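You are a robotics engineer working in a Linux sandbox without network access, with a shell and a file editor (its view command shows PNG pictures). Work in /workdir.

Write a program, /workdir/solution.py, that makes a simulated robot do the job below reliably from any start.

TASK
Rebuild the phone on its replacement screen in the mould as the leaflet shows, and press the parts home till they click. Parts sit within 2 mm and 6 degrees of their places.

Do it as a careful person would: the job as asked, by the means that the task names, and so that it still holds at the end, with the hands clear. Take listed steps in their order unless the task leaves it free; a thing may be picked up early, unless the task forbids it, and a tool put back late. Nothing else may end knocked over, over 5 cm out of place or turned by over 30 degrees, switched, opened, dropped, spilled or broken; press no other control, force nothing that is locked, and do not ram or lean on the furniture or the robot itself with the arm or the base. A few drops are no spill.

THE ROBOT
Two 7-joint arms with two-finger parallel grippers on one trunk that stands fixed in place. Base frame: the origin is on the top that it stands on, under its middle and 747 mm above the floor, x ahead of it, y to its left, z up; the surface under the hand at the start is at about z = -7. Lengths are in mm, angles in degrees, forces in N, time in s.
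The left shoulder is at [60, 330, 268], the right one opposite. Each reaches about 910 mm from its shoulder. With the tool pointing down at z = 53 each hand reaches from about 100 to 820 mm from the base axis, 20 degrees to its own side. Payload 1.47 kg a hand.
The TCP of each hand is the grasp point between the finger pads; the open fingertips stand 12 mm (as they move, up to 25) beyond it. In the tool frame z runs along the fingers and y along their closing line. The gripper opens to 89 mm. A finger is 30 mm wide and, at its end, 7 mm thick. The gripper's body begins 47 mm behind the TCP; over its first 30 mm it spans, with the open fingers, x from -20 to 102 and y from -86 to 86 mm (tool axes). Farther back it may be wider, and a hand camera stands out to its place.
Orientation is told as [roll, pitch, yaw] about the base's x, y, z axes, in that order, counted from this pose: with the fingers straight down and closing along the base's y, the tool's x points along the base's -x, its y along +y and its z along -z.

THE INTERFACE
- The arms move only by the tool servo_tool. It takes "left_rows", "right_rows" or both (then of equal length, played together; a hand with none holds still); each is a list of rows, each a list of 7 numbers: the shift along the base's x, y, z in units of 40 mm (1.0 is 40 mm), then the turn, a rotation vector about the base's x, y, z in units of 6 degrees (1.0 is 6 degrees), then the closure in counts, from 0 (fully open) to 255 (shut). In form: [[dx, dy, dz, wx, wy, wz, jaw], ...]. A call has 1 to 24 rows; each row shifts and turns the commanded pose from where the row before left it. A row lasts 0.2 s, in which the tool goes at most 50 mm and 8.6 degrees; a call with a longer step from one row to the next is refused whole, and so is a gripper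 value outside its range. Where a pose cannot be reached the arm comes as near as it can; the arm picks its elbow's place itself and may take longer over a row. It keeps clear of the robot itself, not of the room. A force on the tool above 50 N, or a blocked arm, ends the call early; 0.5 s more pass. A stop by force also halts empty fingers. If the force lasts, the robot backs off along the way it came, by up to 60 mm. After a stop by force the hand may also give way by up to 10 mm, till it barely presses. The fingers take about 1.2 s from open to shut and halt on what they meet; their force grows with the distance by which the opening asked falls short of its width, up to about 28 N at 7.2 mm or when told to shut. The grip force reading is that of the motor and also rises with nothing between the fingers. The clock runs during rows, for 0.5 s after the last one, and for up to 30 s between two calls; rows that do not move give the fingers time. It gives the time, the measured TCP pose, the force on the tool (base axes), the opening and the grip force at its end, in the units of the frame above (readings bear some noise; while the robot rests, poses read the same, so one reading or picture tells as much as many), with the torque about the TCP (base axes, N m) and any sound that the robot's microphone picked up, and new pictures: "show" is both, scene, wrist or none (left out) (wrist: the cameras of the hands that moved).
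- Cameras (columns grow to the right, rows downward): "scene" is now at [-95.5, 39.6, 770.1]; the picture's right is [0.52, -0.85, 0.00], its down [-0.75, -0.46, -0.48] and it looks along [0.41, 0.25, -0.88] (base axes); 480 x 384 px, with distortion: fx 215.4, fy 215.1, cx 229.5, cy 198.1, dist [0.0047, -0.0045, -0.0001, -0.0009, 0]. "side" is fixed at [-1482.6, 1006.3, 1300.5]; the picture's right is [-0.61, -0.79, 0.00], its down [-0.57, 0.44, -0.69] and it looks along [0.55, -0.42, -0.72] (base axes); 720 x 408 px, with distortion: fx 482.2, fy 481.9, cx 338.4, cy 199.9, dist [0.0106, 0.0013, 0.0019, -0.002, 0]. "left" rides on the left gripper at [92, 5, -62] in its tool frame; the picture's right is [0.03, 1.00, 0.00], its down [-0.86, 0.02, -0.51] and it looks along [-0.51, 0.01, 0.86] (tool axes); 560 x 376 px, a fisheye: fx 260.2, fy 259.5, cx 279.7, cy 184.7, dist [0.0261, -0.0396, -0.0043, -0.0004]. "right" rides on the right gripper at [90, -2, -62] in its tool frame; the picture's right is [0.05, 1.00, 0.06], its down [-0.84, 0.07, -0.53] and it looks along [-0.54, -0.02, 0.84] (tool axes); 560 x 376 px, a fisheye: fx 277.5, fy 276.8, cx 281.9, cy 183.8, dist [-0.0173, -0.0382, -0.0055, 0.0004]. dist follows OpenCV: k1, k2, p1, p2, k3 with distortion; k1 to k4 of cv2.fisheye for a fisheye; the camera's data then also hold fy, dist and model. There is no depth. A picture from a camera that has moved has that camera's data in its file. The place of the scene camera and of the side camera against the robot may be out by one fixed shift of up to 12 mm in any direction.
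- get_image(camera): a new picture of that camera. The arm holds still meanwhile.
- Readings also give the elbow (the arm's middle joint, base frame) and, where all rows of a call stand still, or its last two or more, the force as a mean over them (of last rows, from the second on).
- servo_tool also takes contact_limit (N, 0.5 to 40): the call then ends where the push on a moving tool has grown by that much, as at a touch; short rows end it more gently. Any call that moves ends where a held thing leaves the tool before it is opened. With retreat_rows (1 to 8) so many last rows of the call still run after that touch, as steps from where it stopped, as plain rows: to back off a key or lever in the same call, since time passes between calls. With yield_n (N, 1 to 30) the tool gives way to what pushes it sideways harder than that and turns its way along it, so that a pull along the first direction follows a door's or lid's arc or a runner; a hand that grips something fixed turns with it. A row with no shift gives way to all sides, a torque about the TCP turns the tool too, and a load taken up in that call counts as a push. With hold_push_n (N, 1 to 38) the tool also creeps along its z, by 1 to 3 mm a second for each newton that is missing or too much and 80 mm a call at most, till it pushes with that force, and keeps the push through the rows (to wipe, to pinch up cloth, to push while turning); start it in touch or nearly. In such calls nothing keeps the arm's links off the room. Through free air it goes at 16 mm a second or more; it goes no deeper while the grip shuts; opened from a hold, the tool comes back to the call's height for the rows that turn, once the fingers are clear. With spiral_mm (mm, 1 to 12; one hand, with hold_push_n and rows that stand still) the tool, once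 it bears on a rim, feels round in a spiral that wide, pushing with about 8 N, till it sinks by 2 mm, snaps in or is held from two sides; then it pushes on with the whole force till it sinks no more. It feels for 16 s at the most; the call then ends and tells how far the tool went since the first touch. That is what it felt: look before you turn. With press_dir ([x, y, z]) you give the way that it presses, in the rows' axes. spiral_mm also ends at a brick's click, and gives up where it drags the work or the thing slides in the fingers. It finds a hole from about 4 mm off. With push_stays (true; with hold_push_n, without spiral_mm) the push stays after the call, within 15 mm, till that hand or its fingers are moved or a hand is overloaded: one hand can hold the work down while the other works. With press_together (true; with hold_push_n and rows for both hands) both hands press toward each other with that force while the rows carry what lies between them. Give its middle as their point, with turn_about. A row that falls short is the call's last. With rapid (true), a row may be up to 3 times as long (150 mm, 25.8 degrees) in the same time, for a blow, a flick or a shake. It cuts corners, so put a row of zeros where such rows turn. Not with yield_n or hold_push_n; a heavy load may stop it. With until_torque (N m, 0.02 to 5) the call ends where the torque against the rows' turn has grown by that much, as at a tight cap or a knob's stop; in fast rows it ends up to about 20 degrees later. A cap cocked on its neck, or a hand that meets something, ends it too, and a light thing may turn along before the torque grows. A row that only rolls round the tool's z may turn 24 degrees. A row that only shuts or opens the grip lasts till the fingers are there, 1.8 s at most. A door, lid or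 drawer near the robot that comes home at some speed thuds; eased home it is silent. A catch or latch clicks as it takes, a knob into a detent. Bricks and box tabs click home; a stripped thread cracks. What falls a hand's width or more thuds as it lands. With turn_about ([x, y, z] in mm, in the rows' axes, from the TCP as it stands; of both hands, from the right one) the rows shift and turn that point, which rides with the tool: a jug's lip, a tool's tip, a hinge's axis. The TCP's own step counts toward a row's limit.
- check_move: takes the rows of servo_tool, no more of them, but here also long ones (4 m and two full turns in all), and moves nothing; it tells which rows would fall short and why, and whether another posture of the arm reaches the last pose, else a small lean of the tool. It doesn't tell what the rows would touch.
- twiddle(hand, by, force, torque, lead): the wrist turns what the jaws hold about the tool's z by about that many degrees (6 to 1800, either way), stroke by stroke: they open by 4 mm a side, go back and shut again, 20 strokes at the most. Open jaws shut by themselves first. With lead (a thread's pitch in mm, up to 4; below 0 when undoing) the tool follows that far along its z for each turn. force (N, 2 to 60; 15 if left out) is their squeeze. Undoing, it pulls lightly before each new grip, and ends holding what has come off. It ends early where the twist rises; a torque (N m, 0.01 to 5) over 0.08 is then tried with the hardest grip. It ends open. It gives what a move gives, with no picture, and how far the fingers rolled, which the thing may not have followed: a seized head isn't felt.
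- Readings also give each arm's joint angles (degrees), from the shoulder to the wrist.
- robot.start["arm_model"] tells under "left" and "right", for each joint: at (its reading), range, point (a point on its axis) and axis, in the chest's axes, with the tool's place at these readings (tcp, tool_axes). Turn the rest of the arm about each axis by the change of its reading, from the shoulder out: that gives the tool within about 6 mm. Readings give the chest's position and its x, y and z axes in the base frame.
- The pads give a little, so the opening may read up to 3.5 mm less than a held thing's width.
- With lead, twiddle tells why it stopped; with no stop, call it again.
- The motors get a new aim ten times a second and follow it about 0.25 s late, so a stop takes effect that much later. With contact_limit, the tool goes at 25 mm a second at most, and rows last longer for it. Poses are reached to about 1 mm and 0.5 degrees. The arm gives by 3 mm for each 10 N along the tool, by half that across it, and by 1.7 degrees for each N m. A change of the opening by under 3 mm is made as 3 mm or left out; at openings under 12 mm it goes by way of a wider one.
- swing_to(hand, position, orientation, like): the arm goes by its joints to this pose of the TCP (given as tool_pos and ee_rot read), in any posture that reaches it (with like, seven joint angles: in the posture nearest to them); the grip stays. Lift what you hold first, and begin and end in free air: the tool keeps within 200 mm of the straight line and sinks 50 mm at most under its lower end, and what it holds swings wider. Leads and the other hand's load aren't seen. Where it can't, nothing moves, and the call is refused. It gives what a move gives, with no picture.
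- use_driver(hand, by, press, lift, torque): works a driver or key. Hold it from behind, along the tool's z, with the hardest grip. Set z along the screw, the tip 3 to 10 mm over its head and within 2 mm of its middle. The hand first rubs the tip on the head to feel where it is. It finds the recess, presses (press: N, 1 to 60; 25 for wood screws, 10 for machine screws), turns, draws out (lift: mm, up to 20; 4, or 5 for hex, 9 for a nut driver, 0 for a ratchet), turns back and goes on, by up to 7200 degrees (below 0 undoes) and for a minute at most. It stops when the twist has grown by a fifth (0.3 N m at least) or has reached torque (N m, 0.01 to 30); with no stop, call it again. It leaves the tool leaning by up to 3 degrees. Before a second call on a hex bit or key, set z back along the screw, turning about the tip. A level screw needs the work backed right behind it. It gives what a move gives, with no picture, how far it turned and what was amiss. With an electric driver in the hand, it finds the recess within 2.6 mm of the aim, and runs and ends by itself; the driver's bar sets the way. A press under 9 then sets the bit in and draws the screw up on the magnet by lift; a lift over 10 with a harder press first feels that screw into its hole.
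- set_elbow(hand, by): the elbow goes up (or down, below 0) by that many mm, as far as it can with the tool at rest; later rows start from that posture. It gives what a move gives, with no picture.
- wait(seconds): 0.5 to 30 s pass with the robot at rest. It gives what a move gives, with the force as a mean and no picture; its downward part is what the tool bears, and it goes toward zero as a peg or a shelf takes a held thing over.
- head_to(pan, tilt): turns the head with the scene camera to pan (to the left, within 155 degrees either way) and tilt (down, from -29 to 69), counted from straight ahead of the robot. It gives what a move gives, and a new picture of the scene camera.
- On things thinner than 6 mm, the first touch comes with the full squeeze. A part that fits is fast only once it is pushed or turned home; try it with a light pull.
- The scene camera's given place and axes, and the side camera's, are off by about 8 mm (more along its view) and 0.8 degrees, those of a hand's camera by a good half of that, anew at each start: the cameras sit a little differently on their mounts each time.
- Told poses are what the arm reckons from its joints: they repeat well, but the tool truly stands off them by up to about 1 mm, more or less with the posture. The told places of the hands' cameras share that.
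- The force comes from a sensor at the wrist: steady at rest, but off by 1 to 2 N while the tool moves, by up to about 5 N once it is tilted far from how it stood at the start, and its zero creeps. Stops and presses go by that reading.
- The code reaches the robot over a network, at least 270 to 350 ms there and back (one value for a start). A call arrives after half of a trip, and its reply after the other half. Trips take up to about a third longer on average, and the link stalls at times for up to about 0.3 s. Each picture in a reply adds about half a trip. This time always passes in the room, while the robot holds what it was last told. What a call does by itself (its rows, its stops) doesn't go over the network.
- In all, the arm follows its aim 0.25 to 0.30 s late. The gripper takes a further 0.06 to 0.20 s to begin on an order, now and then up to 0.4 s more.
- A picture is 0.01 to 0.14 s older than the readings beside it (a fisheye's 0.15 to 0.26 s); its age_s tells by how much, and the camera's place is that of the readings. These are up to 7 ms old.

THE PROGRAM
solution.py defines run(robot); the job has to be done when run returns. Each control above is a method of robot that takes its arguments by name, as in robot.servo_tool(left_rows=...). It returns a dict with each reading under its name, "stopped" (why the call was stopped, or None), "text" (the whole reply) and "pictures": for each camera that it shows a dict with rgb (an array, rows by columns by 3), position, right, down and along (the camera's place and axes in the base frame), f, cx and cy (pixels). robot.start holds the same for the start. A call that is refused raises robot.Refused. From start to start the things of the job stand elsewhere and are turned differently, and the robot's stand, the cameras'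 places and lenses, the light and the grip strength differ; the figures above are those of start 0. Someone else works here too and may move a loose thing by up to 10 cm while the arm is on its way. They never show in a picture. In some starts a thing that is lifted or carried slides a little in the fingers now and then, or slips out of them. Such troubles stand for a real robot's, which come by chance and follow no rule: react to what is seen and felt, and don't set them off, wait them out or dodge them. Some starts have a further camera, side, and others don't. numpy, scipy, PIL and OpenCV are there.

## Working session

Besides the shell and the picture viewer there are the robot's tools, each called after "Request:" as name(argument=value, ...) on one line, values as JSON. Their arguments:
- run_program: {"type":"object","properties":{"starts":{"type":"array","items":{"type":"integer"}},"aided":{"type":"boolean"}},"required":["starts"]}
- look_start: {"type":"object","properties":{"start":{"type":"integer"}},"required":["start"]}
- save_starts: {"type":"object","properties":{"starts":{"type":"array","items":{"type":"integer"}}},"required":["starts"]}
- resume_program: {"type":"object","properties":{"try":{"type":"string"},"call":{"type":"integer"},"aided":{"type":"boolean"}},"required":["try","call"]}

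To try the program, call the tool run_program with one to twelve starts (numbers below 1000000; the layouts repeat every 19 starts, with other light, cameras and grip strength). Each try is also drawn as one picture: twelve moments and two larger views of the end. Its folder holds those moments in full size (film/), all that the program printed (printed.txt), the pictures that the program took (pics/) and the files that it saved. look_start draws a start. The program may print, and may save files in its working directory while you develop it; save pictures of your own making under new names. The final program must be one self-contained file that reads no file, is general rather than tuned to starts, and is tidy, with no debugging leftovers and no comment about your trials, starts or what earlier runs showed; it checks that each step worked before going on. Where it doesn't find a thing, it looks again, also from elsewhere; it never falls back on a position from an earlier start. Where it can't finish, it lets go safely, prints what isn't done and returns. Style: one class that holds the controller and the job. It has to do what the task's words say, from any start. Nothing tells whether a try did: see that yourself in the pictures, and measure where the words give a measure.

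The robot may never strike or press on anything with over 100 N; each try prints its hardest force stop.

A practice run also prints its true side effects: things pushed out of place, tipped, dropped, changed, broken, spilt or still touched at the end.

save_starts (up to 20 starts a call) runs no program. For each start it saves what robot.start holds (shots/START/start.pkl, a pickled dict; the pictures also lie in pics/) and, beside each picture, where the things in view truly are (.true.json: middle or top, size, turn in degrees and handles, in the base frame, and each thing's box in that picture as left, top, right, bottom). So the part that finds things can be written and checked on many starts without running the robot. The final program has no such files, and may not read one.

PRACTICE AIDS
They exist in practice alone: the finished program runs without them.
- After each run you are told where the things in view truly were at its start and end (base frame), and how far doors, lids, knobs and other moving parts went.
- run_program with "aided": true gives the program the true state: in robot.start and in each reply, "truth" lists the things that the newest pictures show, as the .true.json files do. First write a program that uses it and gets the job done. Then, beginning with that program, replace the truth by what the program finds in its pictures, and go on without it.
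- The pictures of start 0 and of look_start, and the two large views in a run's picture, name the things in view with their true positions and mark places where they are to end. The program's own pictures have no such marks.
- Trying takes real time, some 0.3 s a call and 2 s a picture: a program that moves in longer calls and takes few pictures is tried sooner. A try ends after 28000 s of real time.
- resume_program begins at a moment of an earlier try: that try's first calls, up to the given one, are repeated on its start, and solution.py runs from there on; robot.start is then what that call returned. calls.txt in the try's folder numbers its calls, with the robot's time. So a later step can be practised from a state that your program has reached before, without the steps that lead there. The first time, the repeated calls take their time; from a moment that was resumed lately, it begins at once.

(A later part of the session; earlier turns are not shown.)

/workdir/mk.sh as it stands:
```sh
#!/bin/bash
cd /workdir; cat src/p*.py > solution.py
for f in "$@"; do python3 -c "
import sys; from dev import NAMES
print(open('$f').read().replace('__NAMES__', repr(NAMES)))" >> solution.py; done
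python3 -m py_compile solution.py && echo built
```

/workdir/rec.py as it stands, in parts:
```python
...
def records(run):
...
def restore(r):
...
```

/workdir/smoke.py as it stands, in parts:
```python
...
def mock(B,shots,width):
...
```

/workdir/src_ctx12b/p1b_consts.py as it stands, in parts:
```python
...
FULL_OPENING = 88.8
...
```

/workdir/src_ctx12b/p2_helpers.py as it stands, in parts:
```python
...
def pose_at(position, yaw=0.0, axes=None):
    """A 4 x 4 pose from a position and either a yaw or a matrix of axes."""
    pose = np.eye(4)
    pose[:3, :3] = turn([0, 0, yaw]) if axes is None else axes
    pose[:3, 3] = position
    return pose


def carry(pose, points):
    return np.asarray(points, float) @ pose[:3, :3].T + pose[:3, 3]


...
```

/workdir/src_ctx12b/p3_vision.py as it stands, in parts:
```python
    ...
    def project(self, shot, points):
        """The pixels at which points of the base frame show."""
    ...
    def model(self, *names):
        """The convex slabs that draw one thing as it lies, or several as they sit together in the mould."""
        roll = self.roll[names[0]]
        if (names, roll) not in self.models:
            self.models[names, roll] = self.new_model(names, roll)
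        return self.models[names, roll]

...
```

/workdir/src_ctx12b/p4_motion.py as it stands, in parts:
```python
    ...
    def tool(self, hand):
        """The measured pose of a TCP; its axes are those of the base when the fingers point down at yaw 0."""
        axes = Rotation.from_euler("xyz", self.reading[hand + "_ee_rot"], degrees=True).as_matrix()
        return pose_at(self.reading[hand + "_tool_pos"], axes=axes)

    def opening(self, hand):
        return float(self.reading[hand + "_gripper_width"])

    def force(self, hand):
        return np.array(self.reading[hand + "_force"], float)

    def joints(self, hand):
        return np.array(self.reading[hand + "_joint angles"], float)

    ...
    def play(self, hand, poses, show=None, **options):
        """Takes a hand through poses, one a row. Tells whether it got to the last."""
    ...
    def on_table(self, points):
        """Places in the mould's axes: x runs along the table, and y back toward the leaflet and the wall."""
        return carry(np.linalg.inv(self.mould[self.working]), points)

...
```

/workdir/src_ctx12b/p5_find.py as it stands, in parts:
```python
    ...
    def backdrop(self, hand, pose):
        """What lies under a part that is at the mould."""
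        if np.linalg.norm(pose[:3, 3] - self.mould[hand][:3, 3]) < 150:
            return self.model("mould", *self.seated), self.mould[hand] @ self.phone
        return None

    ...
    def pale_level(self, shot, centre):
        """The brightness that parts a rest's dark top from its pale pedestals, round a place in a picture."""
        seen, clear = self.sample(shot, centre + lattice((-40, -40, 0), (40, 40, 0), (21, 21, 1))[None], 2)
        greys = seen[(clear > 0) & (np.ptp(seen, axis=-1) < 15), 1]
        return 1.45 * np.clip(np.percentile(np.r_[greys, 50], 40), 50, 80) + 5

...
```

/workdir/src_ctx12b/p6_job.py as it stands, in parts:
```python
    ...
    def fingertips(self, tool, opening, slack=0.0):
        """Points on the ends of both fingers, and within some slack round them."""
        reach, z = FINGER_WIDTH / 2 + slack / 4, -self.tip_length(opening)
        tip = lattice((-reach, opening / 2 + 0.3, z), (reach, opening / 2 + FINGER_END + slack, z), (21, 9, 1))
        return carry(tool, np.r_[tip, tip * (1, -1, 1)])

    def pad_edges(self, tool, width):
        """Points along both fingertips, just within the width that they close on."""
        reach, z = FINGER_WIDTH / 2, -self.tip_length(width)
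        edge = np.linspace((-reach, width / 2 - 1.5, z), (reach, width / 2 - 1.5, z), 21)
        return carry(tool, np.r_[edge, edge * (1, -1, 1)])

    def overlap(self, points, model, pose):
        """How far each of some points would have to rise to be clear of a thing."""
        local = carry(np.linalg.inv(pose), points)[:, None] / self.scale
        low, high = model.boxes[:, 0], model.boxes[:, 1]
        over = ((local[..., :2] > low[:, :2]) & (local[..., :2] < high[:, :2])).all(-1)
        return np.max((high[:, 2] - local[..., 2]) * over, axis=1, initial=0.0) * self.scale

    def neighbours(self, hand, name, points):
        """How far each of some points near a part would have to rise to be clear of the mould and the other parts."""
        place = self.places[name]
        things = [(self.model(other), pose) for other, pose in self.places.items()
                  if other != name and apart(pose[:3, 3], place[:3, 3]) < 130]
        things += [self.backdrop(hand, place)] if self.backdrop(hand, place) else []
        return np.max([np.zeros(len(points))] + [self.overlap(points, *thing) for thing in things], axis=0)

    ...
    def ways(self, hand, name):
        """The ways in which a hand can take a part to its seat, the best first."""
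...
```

View /workdir/v/a.png

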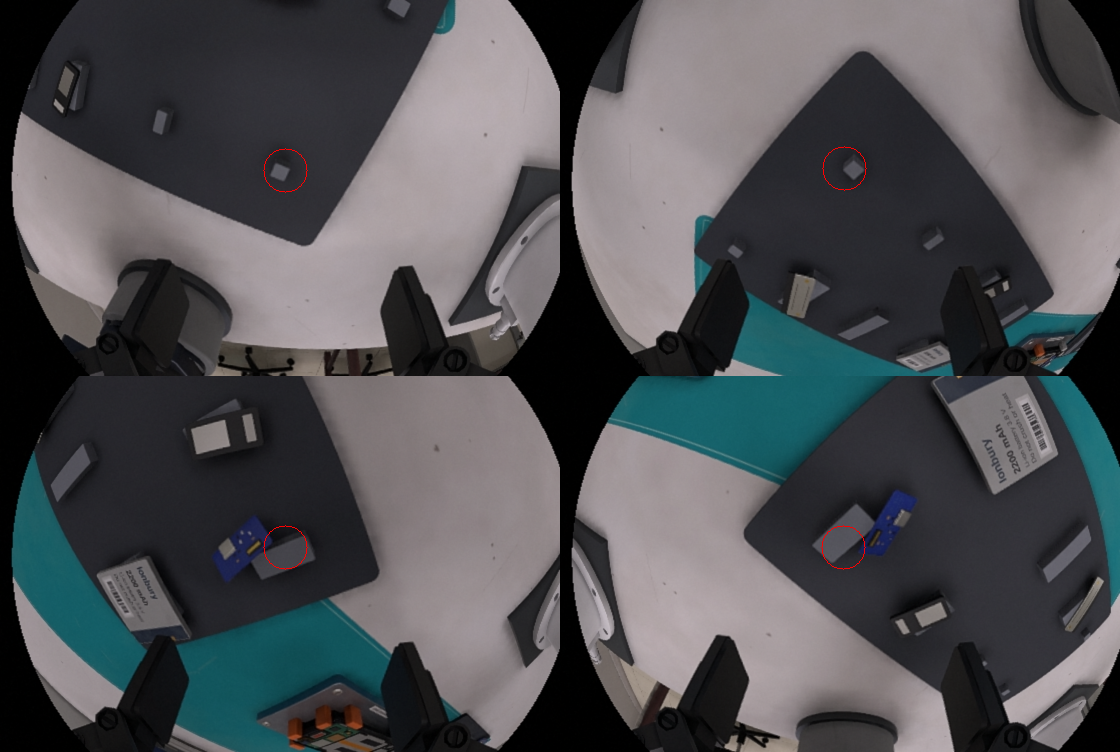

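```bash
cd /workdir && awk '$2>725 && $2<753' runs/062_start3007/calls.txt | tr '\n' ';'; echo; awk '$2>545 && $2<582' runs/062_start3005/calls.txt | tr '\n' ';'; echo; grep -n "touch$" runs/062_start3002/log.txt | awk -F'|' '{print $2}' | tr '\n' ';' | cut -c1-300; echo;  awk '$2>1085 && $2<1118' runs/062_start3002/calls.txt | tr '\n' ';'; echo; awk '$2>755 && $2<792' runs/062_start3010/calls.txt | tr '\n' ';'; echo
```

```text
227 727.7 s servo_tool;228 729.8 s servo_tool;229 732.4 s servo_tool;230 735.2 s servo_tool;231 736.7 s servo_tool;232 739.2 s servo_tool;233 741.9 s servo_tool;234 747.6 s servo_tool;235 751.6 s servo_tool;
174 547.7 s servo_tool;175 550.2 s servo_tool;176 553.1 s servo_tool;177 555.1 s servo_tool;178 556.8 s servo_tool;179 562.5 s servo_tool;180 563.7 s servo_tool;181 565.6 s servo_tool;182 567.5 s servo_tool;183 569.2 s servo_tool;184 570.7 s servo_tool;185 572.9 s servo_tool;186 578.8 s servo_tool;187 580.2 s servo_tool;

361 1085.5 s servo_tool;362 1087.0 s servo_tool;363 1088.3 s servo_tool;364 1090.2 s servo_tool;365 1092.1 s servo_tool;366 1097.8 s servo_tool;367 1100.7 s servo_tool;368 1102.6 s servo_tool;369 1104.5 s servo_tool;370 1106.0 s servo_tool;371 1107.5 s servo_tool;372 1109.7 s servo_tool;373 1115.6 s servo_tool;374 1116.9 s servo_tool;
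237 758.1 s servo_tool;238 759.3 s servo_tool;239 760.5 s check_move;240 762.7 s servo_tool;241 765.2 s servo_tool;242 767.4 s servo_tool;243 770.3 s servo_tool;244 771.9 s servo_tool;245 773.6 s servo_tool;246 778.8 s servo_tool;247 780.5 s servo_tool;248 782.2 s servo_tool;249 783.7 s servo_tool;250 786.2 s servo_tool;251 791.8 s servo_tool;
```

```bash
cd /workdir && cat > e_step.py <<'E'
class Lab(PhoneBuilder):
    def setup(self, hand, jaw=None):
        np.set_printoptions(suppress=True, linewidth=200, legacy="1.25")
        self.h, self.known = hand, {}
        self.jaw[hand] = int(round(255 * (1 - self.opening(hand) / FULL_OPENING))) if jaw is None else jaw
    def tell(self, tag):
        h, news = self.h, []
        for t in self.reading.get("truth") or []:
            v = np.r_[t["centre"], t["yaw"] / 3, t["tilt"] / 2]
            if t["name"] in self.known and np.abs(v - self.known[t["name"]]).max() > 1.1:
                news.append((t["name"][-9:], t["centre"], t["yaw"], t["tilt"])); self.known[t["name"]] = v
            self.known.setdefault(t["name"], v)
        print(tag, self.tool(h)[:3, 3], self.opening(h), self.force(h), *news)
    def go(self, dz=0.0, jaw=None, n=2, tag=None, dxy=(0, 0), show="wrist"):
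        h = self.h
        if jaw is not None: self.jaw[h] = int(round(255 * (1 - jaw / FULL_OPENING)))
        self.play(h, [pose_at((*dxy, dz)) @ self.aim[h]] * n, show=show)
        self.tell(tag or f"dz {dz} jaw {jaw}")
def run(robot):
    script(Lab(robot))
    raise SystemExit("experiment")
E
cat > e_s.py <<'E'
def script(B):
    B.setup("right"); B.go(); B.go(jaw=0)
    for _ in range(6): B.go(1.0)
E
./mk.sh e_step.py e_s.py
```

```text
built
```

Request:
resume_program(try="062_start3007", call=230, aided=true)

```text
start 3007: the program crashed; ended at 748 s after 8 calls; force stops 0; side effects: rb earpiece is still touched; picture: runs/063_start3007/film.png
truly, at the start (base frame, mm): replacement screen middle [309.0, 432.0, 8.0], turned -177.0 degrees; small earpiece middle [162.0, -43.0, 9.0], turned -116.0 degrees; coin motor middle [138.0, -102.0, 9.0], turned -97.0 degrees; middle frame middle [318.0, 529.0, 9.0], turned 6.0 degrees; green main board middle [261.0, -50.0, 8.0], turned -112.0 degrees; square camera middle [224.0, -151.0, 10.0], turned 70.0 degrees; blue socket board middle [214.0, 83.0, 8.0], turned 59.0 degrees; black loudspeaker middle [187.0, 23.0, 9.0], turned -116.0 degrees; flat battery middle [298.0, 45.0, 9.0], turned 58.0 degrees; steel shield middle [243.0, -102.0, 8.0], turned -84.0 degrees; blue rear cover middle [315.0, 612.0, 6.0], turned -178.0 degrees; leaflet middle [623.0, 277.0, 116.0], turned -93.0 degrees; component rest middle [220.0, -26.0, 0.0], turned -112.0 degrees; shell rest middle [315.0, 526.0, 0.0], turned -94.0 degrees
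truly, at the end (base frame, mm): replacement screen middle [325.0, 266.0, 15.0], turned -93.0 degrees; small earpiece middle [163.0, -43.0, 15.0], turned -116.0 degrees; coin motor middle [138.0, -102.0, 9.0], turned -97.0 degrees; middle frame middle [325.0, 266.0, 18.0], turned -93.0 degrees; green main board middle [323.0, 226.0, 19.0], turned -93.0 degrees; blue socket board middle [214.0, 83.0, 8.0], turned 59.0 degrees; black loudspeaker middle [187.0, 23.0, 9.0], turned -116.0 degrees; flat battery middle [298.0, 45.0, 9.0], turned 58.0 degrees; steel shield middle [243.0, -102.0, 8.0], turned -84.0 degrees; blue rear cover middle [315.0, 612.0, 6.0], turned -178.0 degrees; component rest middle [220.0, -26.0, 0.0], turned -112.0 degrees
dz 0.0 jaw None [165.5 -43.4  30.8] 14.3 [-0.4  0.1 -0.3]
dz 0.0 jaw 0 [165.7 -43.3  31.7] 6.8 [-1.1 -1.1  3. ]
dz 1.0 jaw None [165.7 -43.2  31.8] 6.8 [-0.6  0.1  0.2]
dz 1.0 jaw None [165.7 -43.3  32.8] 6.8 [-0.5 -0.1 -0.5] (' earpiece', [163.0, -42.0, 11.0], -116.0, 0)
dz 1.0 jaw None [165.9 -43.2  33.8] 6.8 [-0.2  0.  -0.1]
dz 1.0 jaw None [165.8 -43.4  34.6] 6.8 [-0.6  0.3 -0.3] (' earpiece', [163.0, -42.0, 13.0], -116.0, 0)
dz 1.0 jaw None [166.1 -44.3  35.5] 6.8 [-0.7  0.4 -0.4]
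dz 1.0 jaw None [166.3 -44.2  36.6] 6.8 [-0.5  0.1 -0.3] (' earpiece', [163.0, -43.0, 15.0], -116.0, 0)
experiment
```

```bash
cd /workdir; cat > e_s.py <<'E'
def script(B):
    B.setup("right", 255); B.go()
    print([(t["name"][-9:], t["centre"], t["tilt"]) for t in B.reading["truth"]], B.joints("right"), B.reading["right_elbow"], B.joints("left"), B.tool("left")[:3, 3])
    for _ in range(4): B.go(5.0)
E
./mk.sh e_step.py e_s.py
```

```text
built
```

Request:
resume_program(try="062_start3007", call=232, aided=true)

```text
start 3007: the program crashed; ended at 748 s after 5 calls; force stops 0; side effects: rb earpiece is still touched; picture: runs/064_start3007/film.png
truly, at the start (base frame, mm): replacement screen middle [309.0, 432.0, 8.0], turned -177.0 degrees; small earpiece middle [162.0, -43.0, 9.0], turned -116.0 degrees; coin motor middle [138.0, -102.0, 9.0], turned -97.0 degrees; middle frame middle [318.0, 529.0, 9.0], turned 6.0 degrees; green main board middle [261.0, -50.0, 8.0], turned -112.0 degrees; square camera middle [224.0, -151.0, 10.0], turned 70.0 degrees; blue socket board middle [214.0, 83.0, 8.0], turned 59.0 degrees; black loudspeaker middle [187.0, 23.0, 9.0], turned -116.0 degrees; flat battery middle [298.0, 45.0, 9.0], turned 58.0 degrees; steel shield middle [243.0, -102.0, 8.0], turned -84.0 degrees; blue rear cover middle [315.0, 612.0, 6.0], turned -178.0 degrees; leaflet middle [623.0, 277.0, 116.0], turned -93.0 degrees; component rest middle [220.0, -26.0, 0.0], turned -112.0 degrees; shell rest middle [315.0, 526.0, 0.0], turned -94.0 degrees
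truly, at the end (base frame, mm): small earpiece middle [163.0, -43.0, 29.0], turned -116.0 degrees; coin motor middle [130.0, -95.0, 2.0], turned -101.0 degrees; middle frame middle [325.0, 266.0, 18.0], turned -93.0 degrees; green main board middle [323.0, 226.0, 19.0], turned -93.0 degrees; square camera middle [338.0, 215.0, 20.0], turned 175.0 degrees; blue socket board middle [228.0, 74.0, 8.0], turned 14.0 degrees; black loudspeaker middle [197.0, 13.0, 9.0], turned 89.0 degrees; flat battery middle [301.0, 41.0, 9.0], turned 57.0 degrees; steel shield middle [241.0, -104.0, 8.0], turned -86.0 degrees; blue rear cover middle [315.0, 612.0, 6.0], turned -178.0 degrees; component rest middle [220.0, -27.0, 0.0], turned -114.0 degrees
dz 0.0 jaw None [165.7 -43.6  30.3] 6.8 [-0.8  0.8  0.1]
[(' earpiece', [163.0, -42.0, 10.0], 0), ('oin motor', [138.0, -101.0, 10.0], 0), ('dle frame', [325.0, 266.0, 18.0], 0), ('ain board', [323.0, 226.0, 19.0], 0), ('re camera', [338.0, 215.0, 20.0], 0), ('ket board', [216.0, 83.0, 9.0], 0), ('udspeaker', [188.0, 23.0, 9.0], 0), ('t battery', [300.0, 44.0, 10.0], 0), ('el shield', [242.0, -102.0, 8.0], 0), ('ear cover', [315.0, 612.0, 6.0], 0), ('nent rest', [220.0, -26.0, 1.0], 0)] [ 61.2  -4.9   8.9 162.6   2.3  22.2  93.5] [66.0, -302.9, 564.1] [-16.  -30.  -20.6 101.5 -10.1 106.6 -67.2] [252.8 559.3 469.8]
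dz 5.0 jaw None [166.3 -43.9  36.4] 6.8 [-1.6  1.2 -3.4] (' earpiece', [163.0, -43.0, 16.0], -116.0, 0) ('oin motor', [137.0, -101.0, 15.0], -99.0, 3) ('ket board', [219.0, 82.0, 15.0], 57.0, 3) ('udspeaker', [190.0, 22.0, 15.0], -118.0, 3) ('t battery', [301.0, 41.0, 11.0], 57.0, 3) ('el shield', [241.0, -105.0, 10.0], -86.0, 3) ('nent rest', [221.0, -27.0, 4.0], -114.0, 3)
dz 5.0 jaw None [166.3 -43.8  42. ] 6.8 [-0.8  0.2 -0.4] (' earpiece', [163.0, -43.0, 21.0], -116.0, 0) ('oin motor', [130.0, -95.0, 2.0], -101.0, 32) ('ket board', [228.0, 74.0, 8.0], 14.0, 0) ('udspeaker', [197.0, 13.0, 9.0], 89.0, 180) ('t battery', [301.0, 41.0, 9.0], 57.0, 0) ('el shield', [241.0, -104.0, 8.0], -86.0, 0) ('nent rest', [220.0, -27.0, 0.0], -114.0, 0)
dz 5.0 jaw None [166.4 -43.9  45.1] 6.8 [-0.4  0.1 -0.4] (' earpiece', [163.0, -43.0, 25.0], -116.0, 0)
dz 5.0 jaw None [166.3 -44.2  50. ] 6.8 [-0.3  0.2 -0.5] (' earpiece', [163.0, -43.0, 29.0], -116.0, 0)
experiment
```

```bash
cd /workdir
./build.sh >/dev/null; cat > u82.py <<'E'
# u82.py run name k ... : top view of the best planned grip over the obstacle heights
from smoke import *
def draw(run,name,k):
    R=records(run); rs=[r for r in R if r['tag']=='locate' and r['name']==name]; r=rs[k]; B,shots=restore(r)
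    mock(B,shots,0); h=r['hand']; B.places={name:r['pose']}; B.stands={name:rs[0]['guess']}; B.carried={n:True for n in S.ORDER}; B.tried=[]; B.rest_rise=0
    B.close_shots=[(s,B.pale_level(s,r['pose'][:3,3])) for s in shots]
    W=B.ways(h,name); w=W[0]; M=B.mould[h]; c=B.on_table(r['pose'][:3,3])
    print(run,[(x.note,round(x.cost,1),round(x.risk,1)) for x in W[:3]])
    g=np.arange(-30,30,.25); X,Y=np.meshgrid(g+c[0],g+c[1]); P=S.carry(M,np.c_[X.ravel(),Y.ravel(),np.full(X.size,-15.)])
    H=np.concatenate([B.overlap(p,*B.backdrop(h,r['pose'])) for p in np.array_split(P,30)]).reshape(X.shape)-15
    O=B.overlap(P,B.model(name),r['pose']).reshape(X.shape)
    im=cv2.applyColorMap(np.uint8(np.clip((H-2)/7,0,1)*255),cv2.COLORMAP_JET); im[O>0]=im[O>0]//2+127
    for op,col in((w.width,(0,0,0)),(max(w.width+8,15),(255,255,255))):
        T=B.on_table(B.fingertips(w.take,op))
        for x,y,z in T: cv2.circle(im,(int((x-c[0]+30)*4),int((y-c[1]+30)*4)),0,col,-1)
    print(' part',c.round(1),'tips z',T[:,2].min().round(1),T[:,2].max().round(1),'rise open',B.neighbours(h,name,B.fingertips(w.take,op)).max().round(1),'pad edges',B.neighbours(h,name,B.pad_edges(w.take,w.width)).max().round(1))
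    row=[cv2.resize(im[::-1],(360,360),interpolation=cv2.INTER_NEAREST)]
    for s in shots:
        u,v=B.project(s,r['pose'][:3,3]).astype(int); row.append(cv2.resize(np.pad(s.lens['rgb'],((50,50),(50,50),(0,0)))[v:v+100,u:u+100,::-1],(360,360),interpolation=cv2.INTER_CUBIC))
    return np.hstack(row)
a=sys.argv[1:]
cv2.imwrite('v/a.png',np.vstack([draw(a[i],a[i+1],int(a[i+2])) for i in range(0,len(a),3)]))
E
python3 u82.py 062_start3005 camera 1 062_start3010 earpiece 1; sed -n '8,35p;47,97p' src/p1_models.py | cut -c1-110 | grep -v "green\|gold\|blue"
```

```text
062_start3005 [((0, 180, 9, 0, 0, 0, 0.1, 0), np.float64(2.8), np.float64(0.0)), ((1, 0, 9, 90, 0, 0, 0.1, 0), np.float64(2.8), np.float64(0.0)), ((1, 180, -9, 90, 0, 0, 0.1, 0), np.float64(2.8), np.float64(0.0))]
 part [52.  18.9  4.2] tips z 1.7 6.2 rise open 3.4 pad edges 2.2
062_start3010 [((0, 180, 9, 0, -12, 0, 4.1, 12), np.float64(10.0), np.float64(2.7)), ((0, 0, -9, 0, 12, 0, 4.1, 12), np.float64(10.6), np.float64(2.7)), ((0, 0, -9, 0, 15, 0, 4.5, 15), np.float64(11.0), np.float64(2.7))]
 part [47.8 -1.1  5.6] tips z 3.5 9.7 rise open 2.8 pad edges -0.0
SHAPES = {
    "mould": [
        ("plate", -84.3, 84.3, -49.8, 49.8, -20, -12, 5),
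        ("label", -30, 30, -47.5, -40.6, -12, -12, 0),
        ("print", -27.5, 27.5, -45.3, -42.8, -12, -12, 0),
        ("steel", -79, -73, -44.6, -38.6, -12, -11, 3),
        ("steel", -79, -73, 38.6, 44.6, -12, -11, 3),
        ("steel", 73, 79, -44.6, -38.6, -12, -11, 3),
        ("steel", 73, 79, 38.6, 44.6, -12, -11, 3),
        ("grey", -53.9, 53.9, -21.3, 21.3, -12, 0, 0),
        ("white", -52, -37.6, 29.2, 36.4, -12, 7.2, 1),
        ("white", -52, -37.6, -36.4, -29.2, -12, 7.2, 1),
        ("white", -67.8, -60.6, 11, 22.4, -12, 7.2, 1),
        ("white", -67.8, -60.6, -22.4, -11, -12, 7.2, 1),
        ("orange", 37.6, 52, 29.2, 36.4, -12, 7.2, 1),
        ("orange", 37.6, 52, -36.4, -29.2, -12, 7.2, 1),
        ("orange", 60.6, 67.8, 11, 22.4, -12, 7.2, 1),
        ("orange", 60.6, 67.8, -22.4, -11, -12, 7.2, 1),
    ],
    "screen": [
        ("black", -60, 60, -28.5, 28.5, 0, 1.6, 7.5),
        ("steel", -59.7, 59.7, -28.2, 28.2, 1.6, 2.1, 7.2),
        ("grey", -57.3, -50.7, -19.3, 19.3, 2.1, 2.1, 0),
        ("amber", -53, 21, -16.4, -7.5, 2.1, 2.1, 0),
        ("grey", 21, 28.5, -17.3, -7, 2.1, 2.1, 0),
        ("label", -9.5, 19, 6.5, 21, 2.1, 2.1, 0),
        ("print", -5.7, 14.5, 9.5, 18.3, 2.1, 2.1, 0),
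    ],
        ("black", 10.8, 22.9, 24, 25, 1.2, 3.5, 0),
        ("black", 10.8, 22.9, -25, -24, 1.2, 3.5, 0),
        ("black", -53.2, -40.4, -26.4, -13.6, 1.2, 2.9, 6.4, 0.8),
        ("black", -56.5, -38.9, -12.8, -12, 1.2, 2.9, 0),
        ("black", 43.7, 44.5, -8, 27, 1.2, 2.9, 0),
        ("black", 44.5, 53.5, 22.4, 23.2, 1.2, 2.9, 0),
        ("black", 44.5, 56.5, 9.7, 10.5, 1.2, 2.9, 0),
        ("black", 56.3, 57.1, 10, 20.5, 1.2, 2.9, 0),
        ("black", 44.5, 56.4, 7.5, 8.3, 1.2, 2.9, 0),
        ("black", 44.5, 56.4, -8.3, -7.5, 1.2, 2.9, 0),
        ("black", 47.1, 47.9, -7.5, 7.5, 1.2, 2.9, 0),
        ("black", 55.6, 56.4, -7.5, 7.5, 1.2, 2.9, 0),
    ],
    "main board": [
        ("steel", -13.9, 0.9, 4, 20, 1.2, 2.2, 0),
        ("copper", -12.9, 0.1, -12, 1, 1.2, 2.2, 0),
        ("grey", 5.4, 13.1, -20.2, -12.4, 1.2, 1.8, 0),
        ("grey", -10.8, -2, -21.2, -17.3, 1.2, 1.8, 0),
    ],
    "camera": [
        ("rest", -5.1, 5.1, -5.1, 5.1, 0, 1.1, 0.3),
        ("brass", -5.15, 5.15, -5.15, 5.15, 1.1, 3.2, 0.3),
        ("rest", -5.1, 5.1, -5.1, 5.1, 3.2, 3.4, 0.3),
        ("grey", -4.1, 4.1, -4.1, 4.1, 3.4, 5.2, 4.1),
        ("lens", -2.2, 2.2, -2.2, 2.2, 5.2, 5.2, 2.2),
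    ],
    "earpiece": [
        ("steel", -3.5, 3.5, -6.75, 6.75, 0, 3, 0.7),
        ("red", -2, 2, -5, 5, 3, 3, 0),
    ],
    "socket board": [
        ("steel", -8.8, -1, -10.5, -1.6, 1.2, 2.1, 0),
        ("black", 3, 6.8, 2.4, 12.4, 1.2, 1.9, 0),
        ("label", -3.3, -1.7, 9.1, 10.1, 1.2, 1.2, 0),
        ("label", -6.5, -4.9, 5.7, 6.7, 1.2, 1.2, 0),
        ("label", -3.3, -1.7, 2.2, 3.2, 1.2, 1.2, 0),
    ],
    "motor": [
        ("steel", -4.85, 4.85, -4.85, 4.85, 0, 3, 4.85),
        ("yellow", -3.7, 3.7, -3.7, 3.7, 3, 3, 3.7),
    ],
    "loudspeaker": [
        ("black", -8.6, 8.6, -16.4, 16.4, 0, 2.8, 1.2),
        ("steel", -6.2, 6.2, -2.1, 14.2, 2.8, 2.8, 0),
        ("white", -6.2, 6.2, -13.7, -9.1, 2.8, 2.8, 0),
    ],
```

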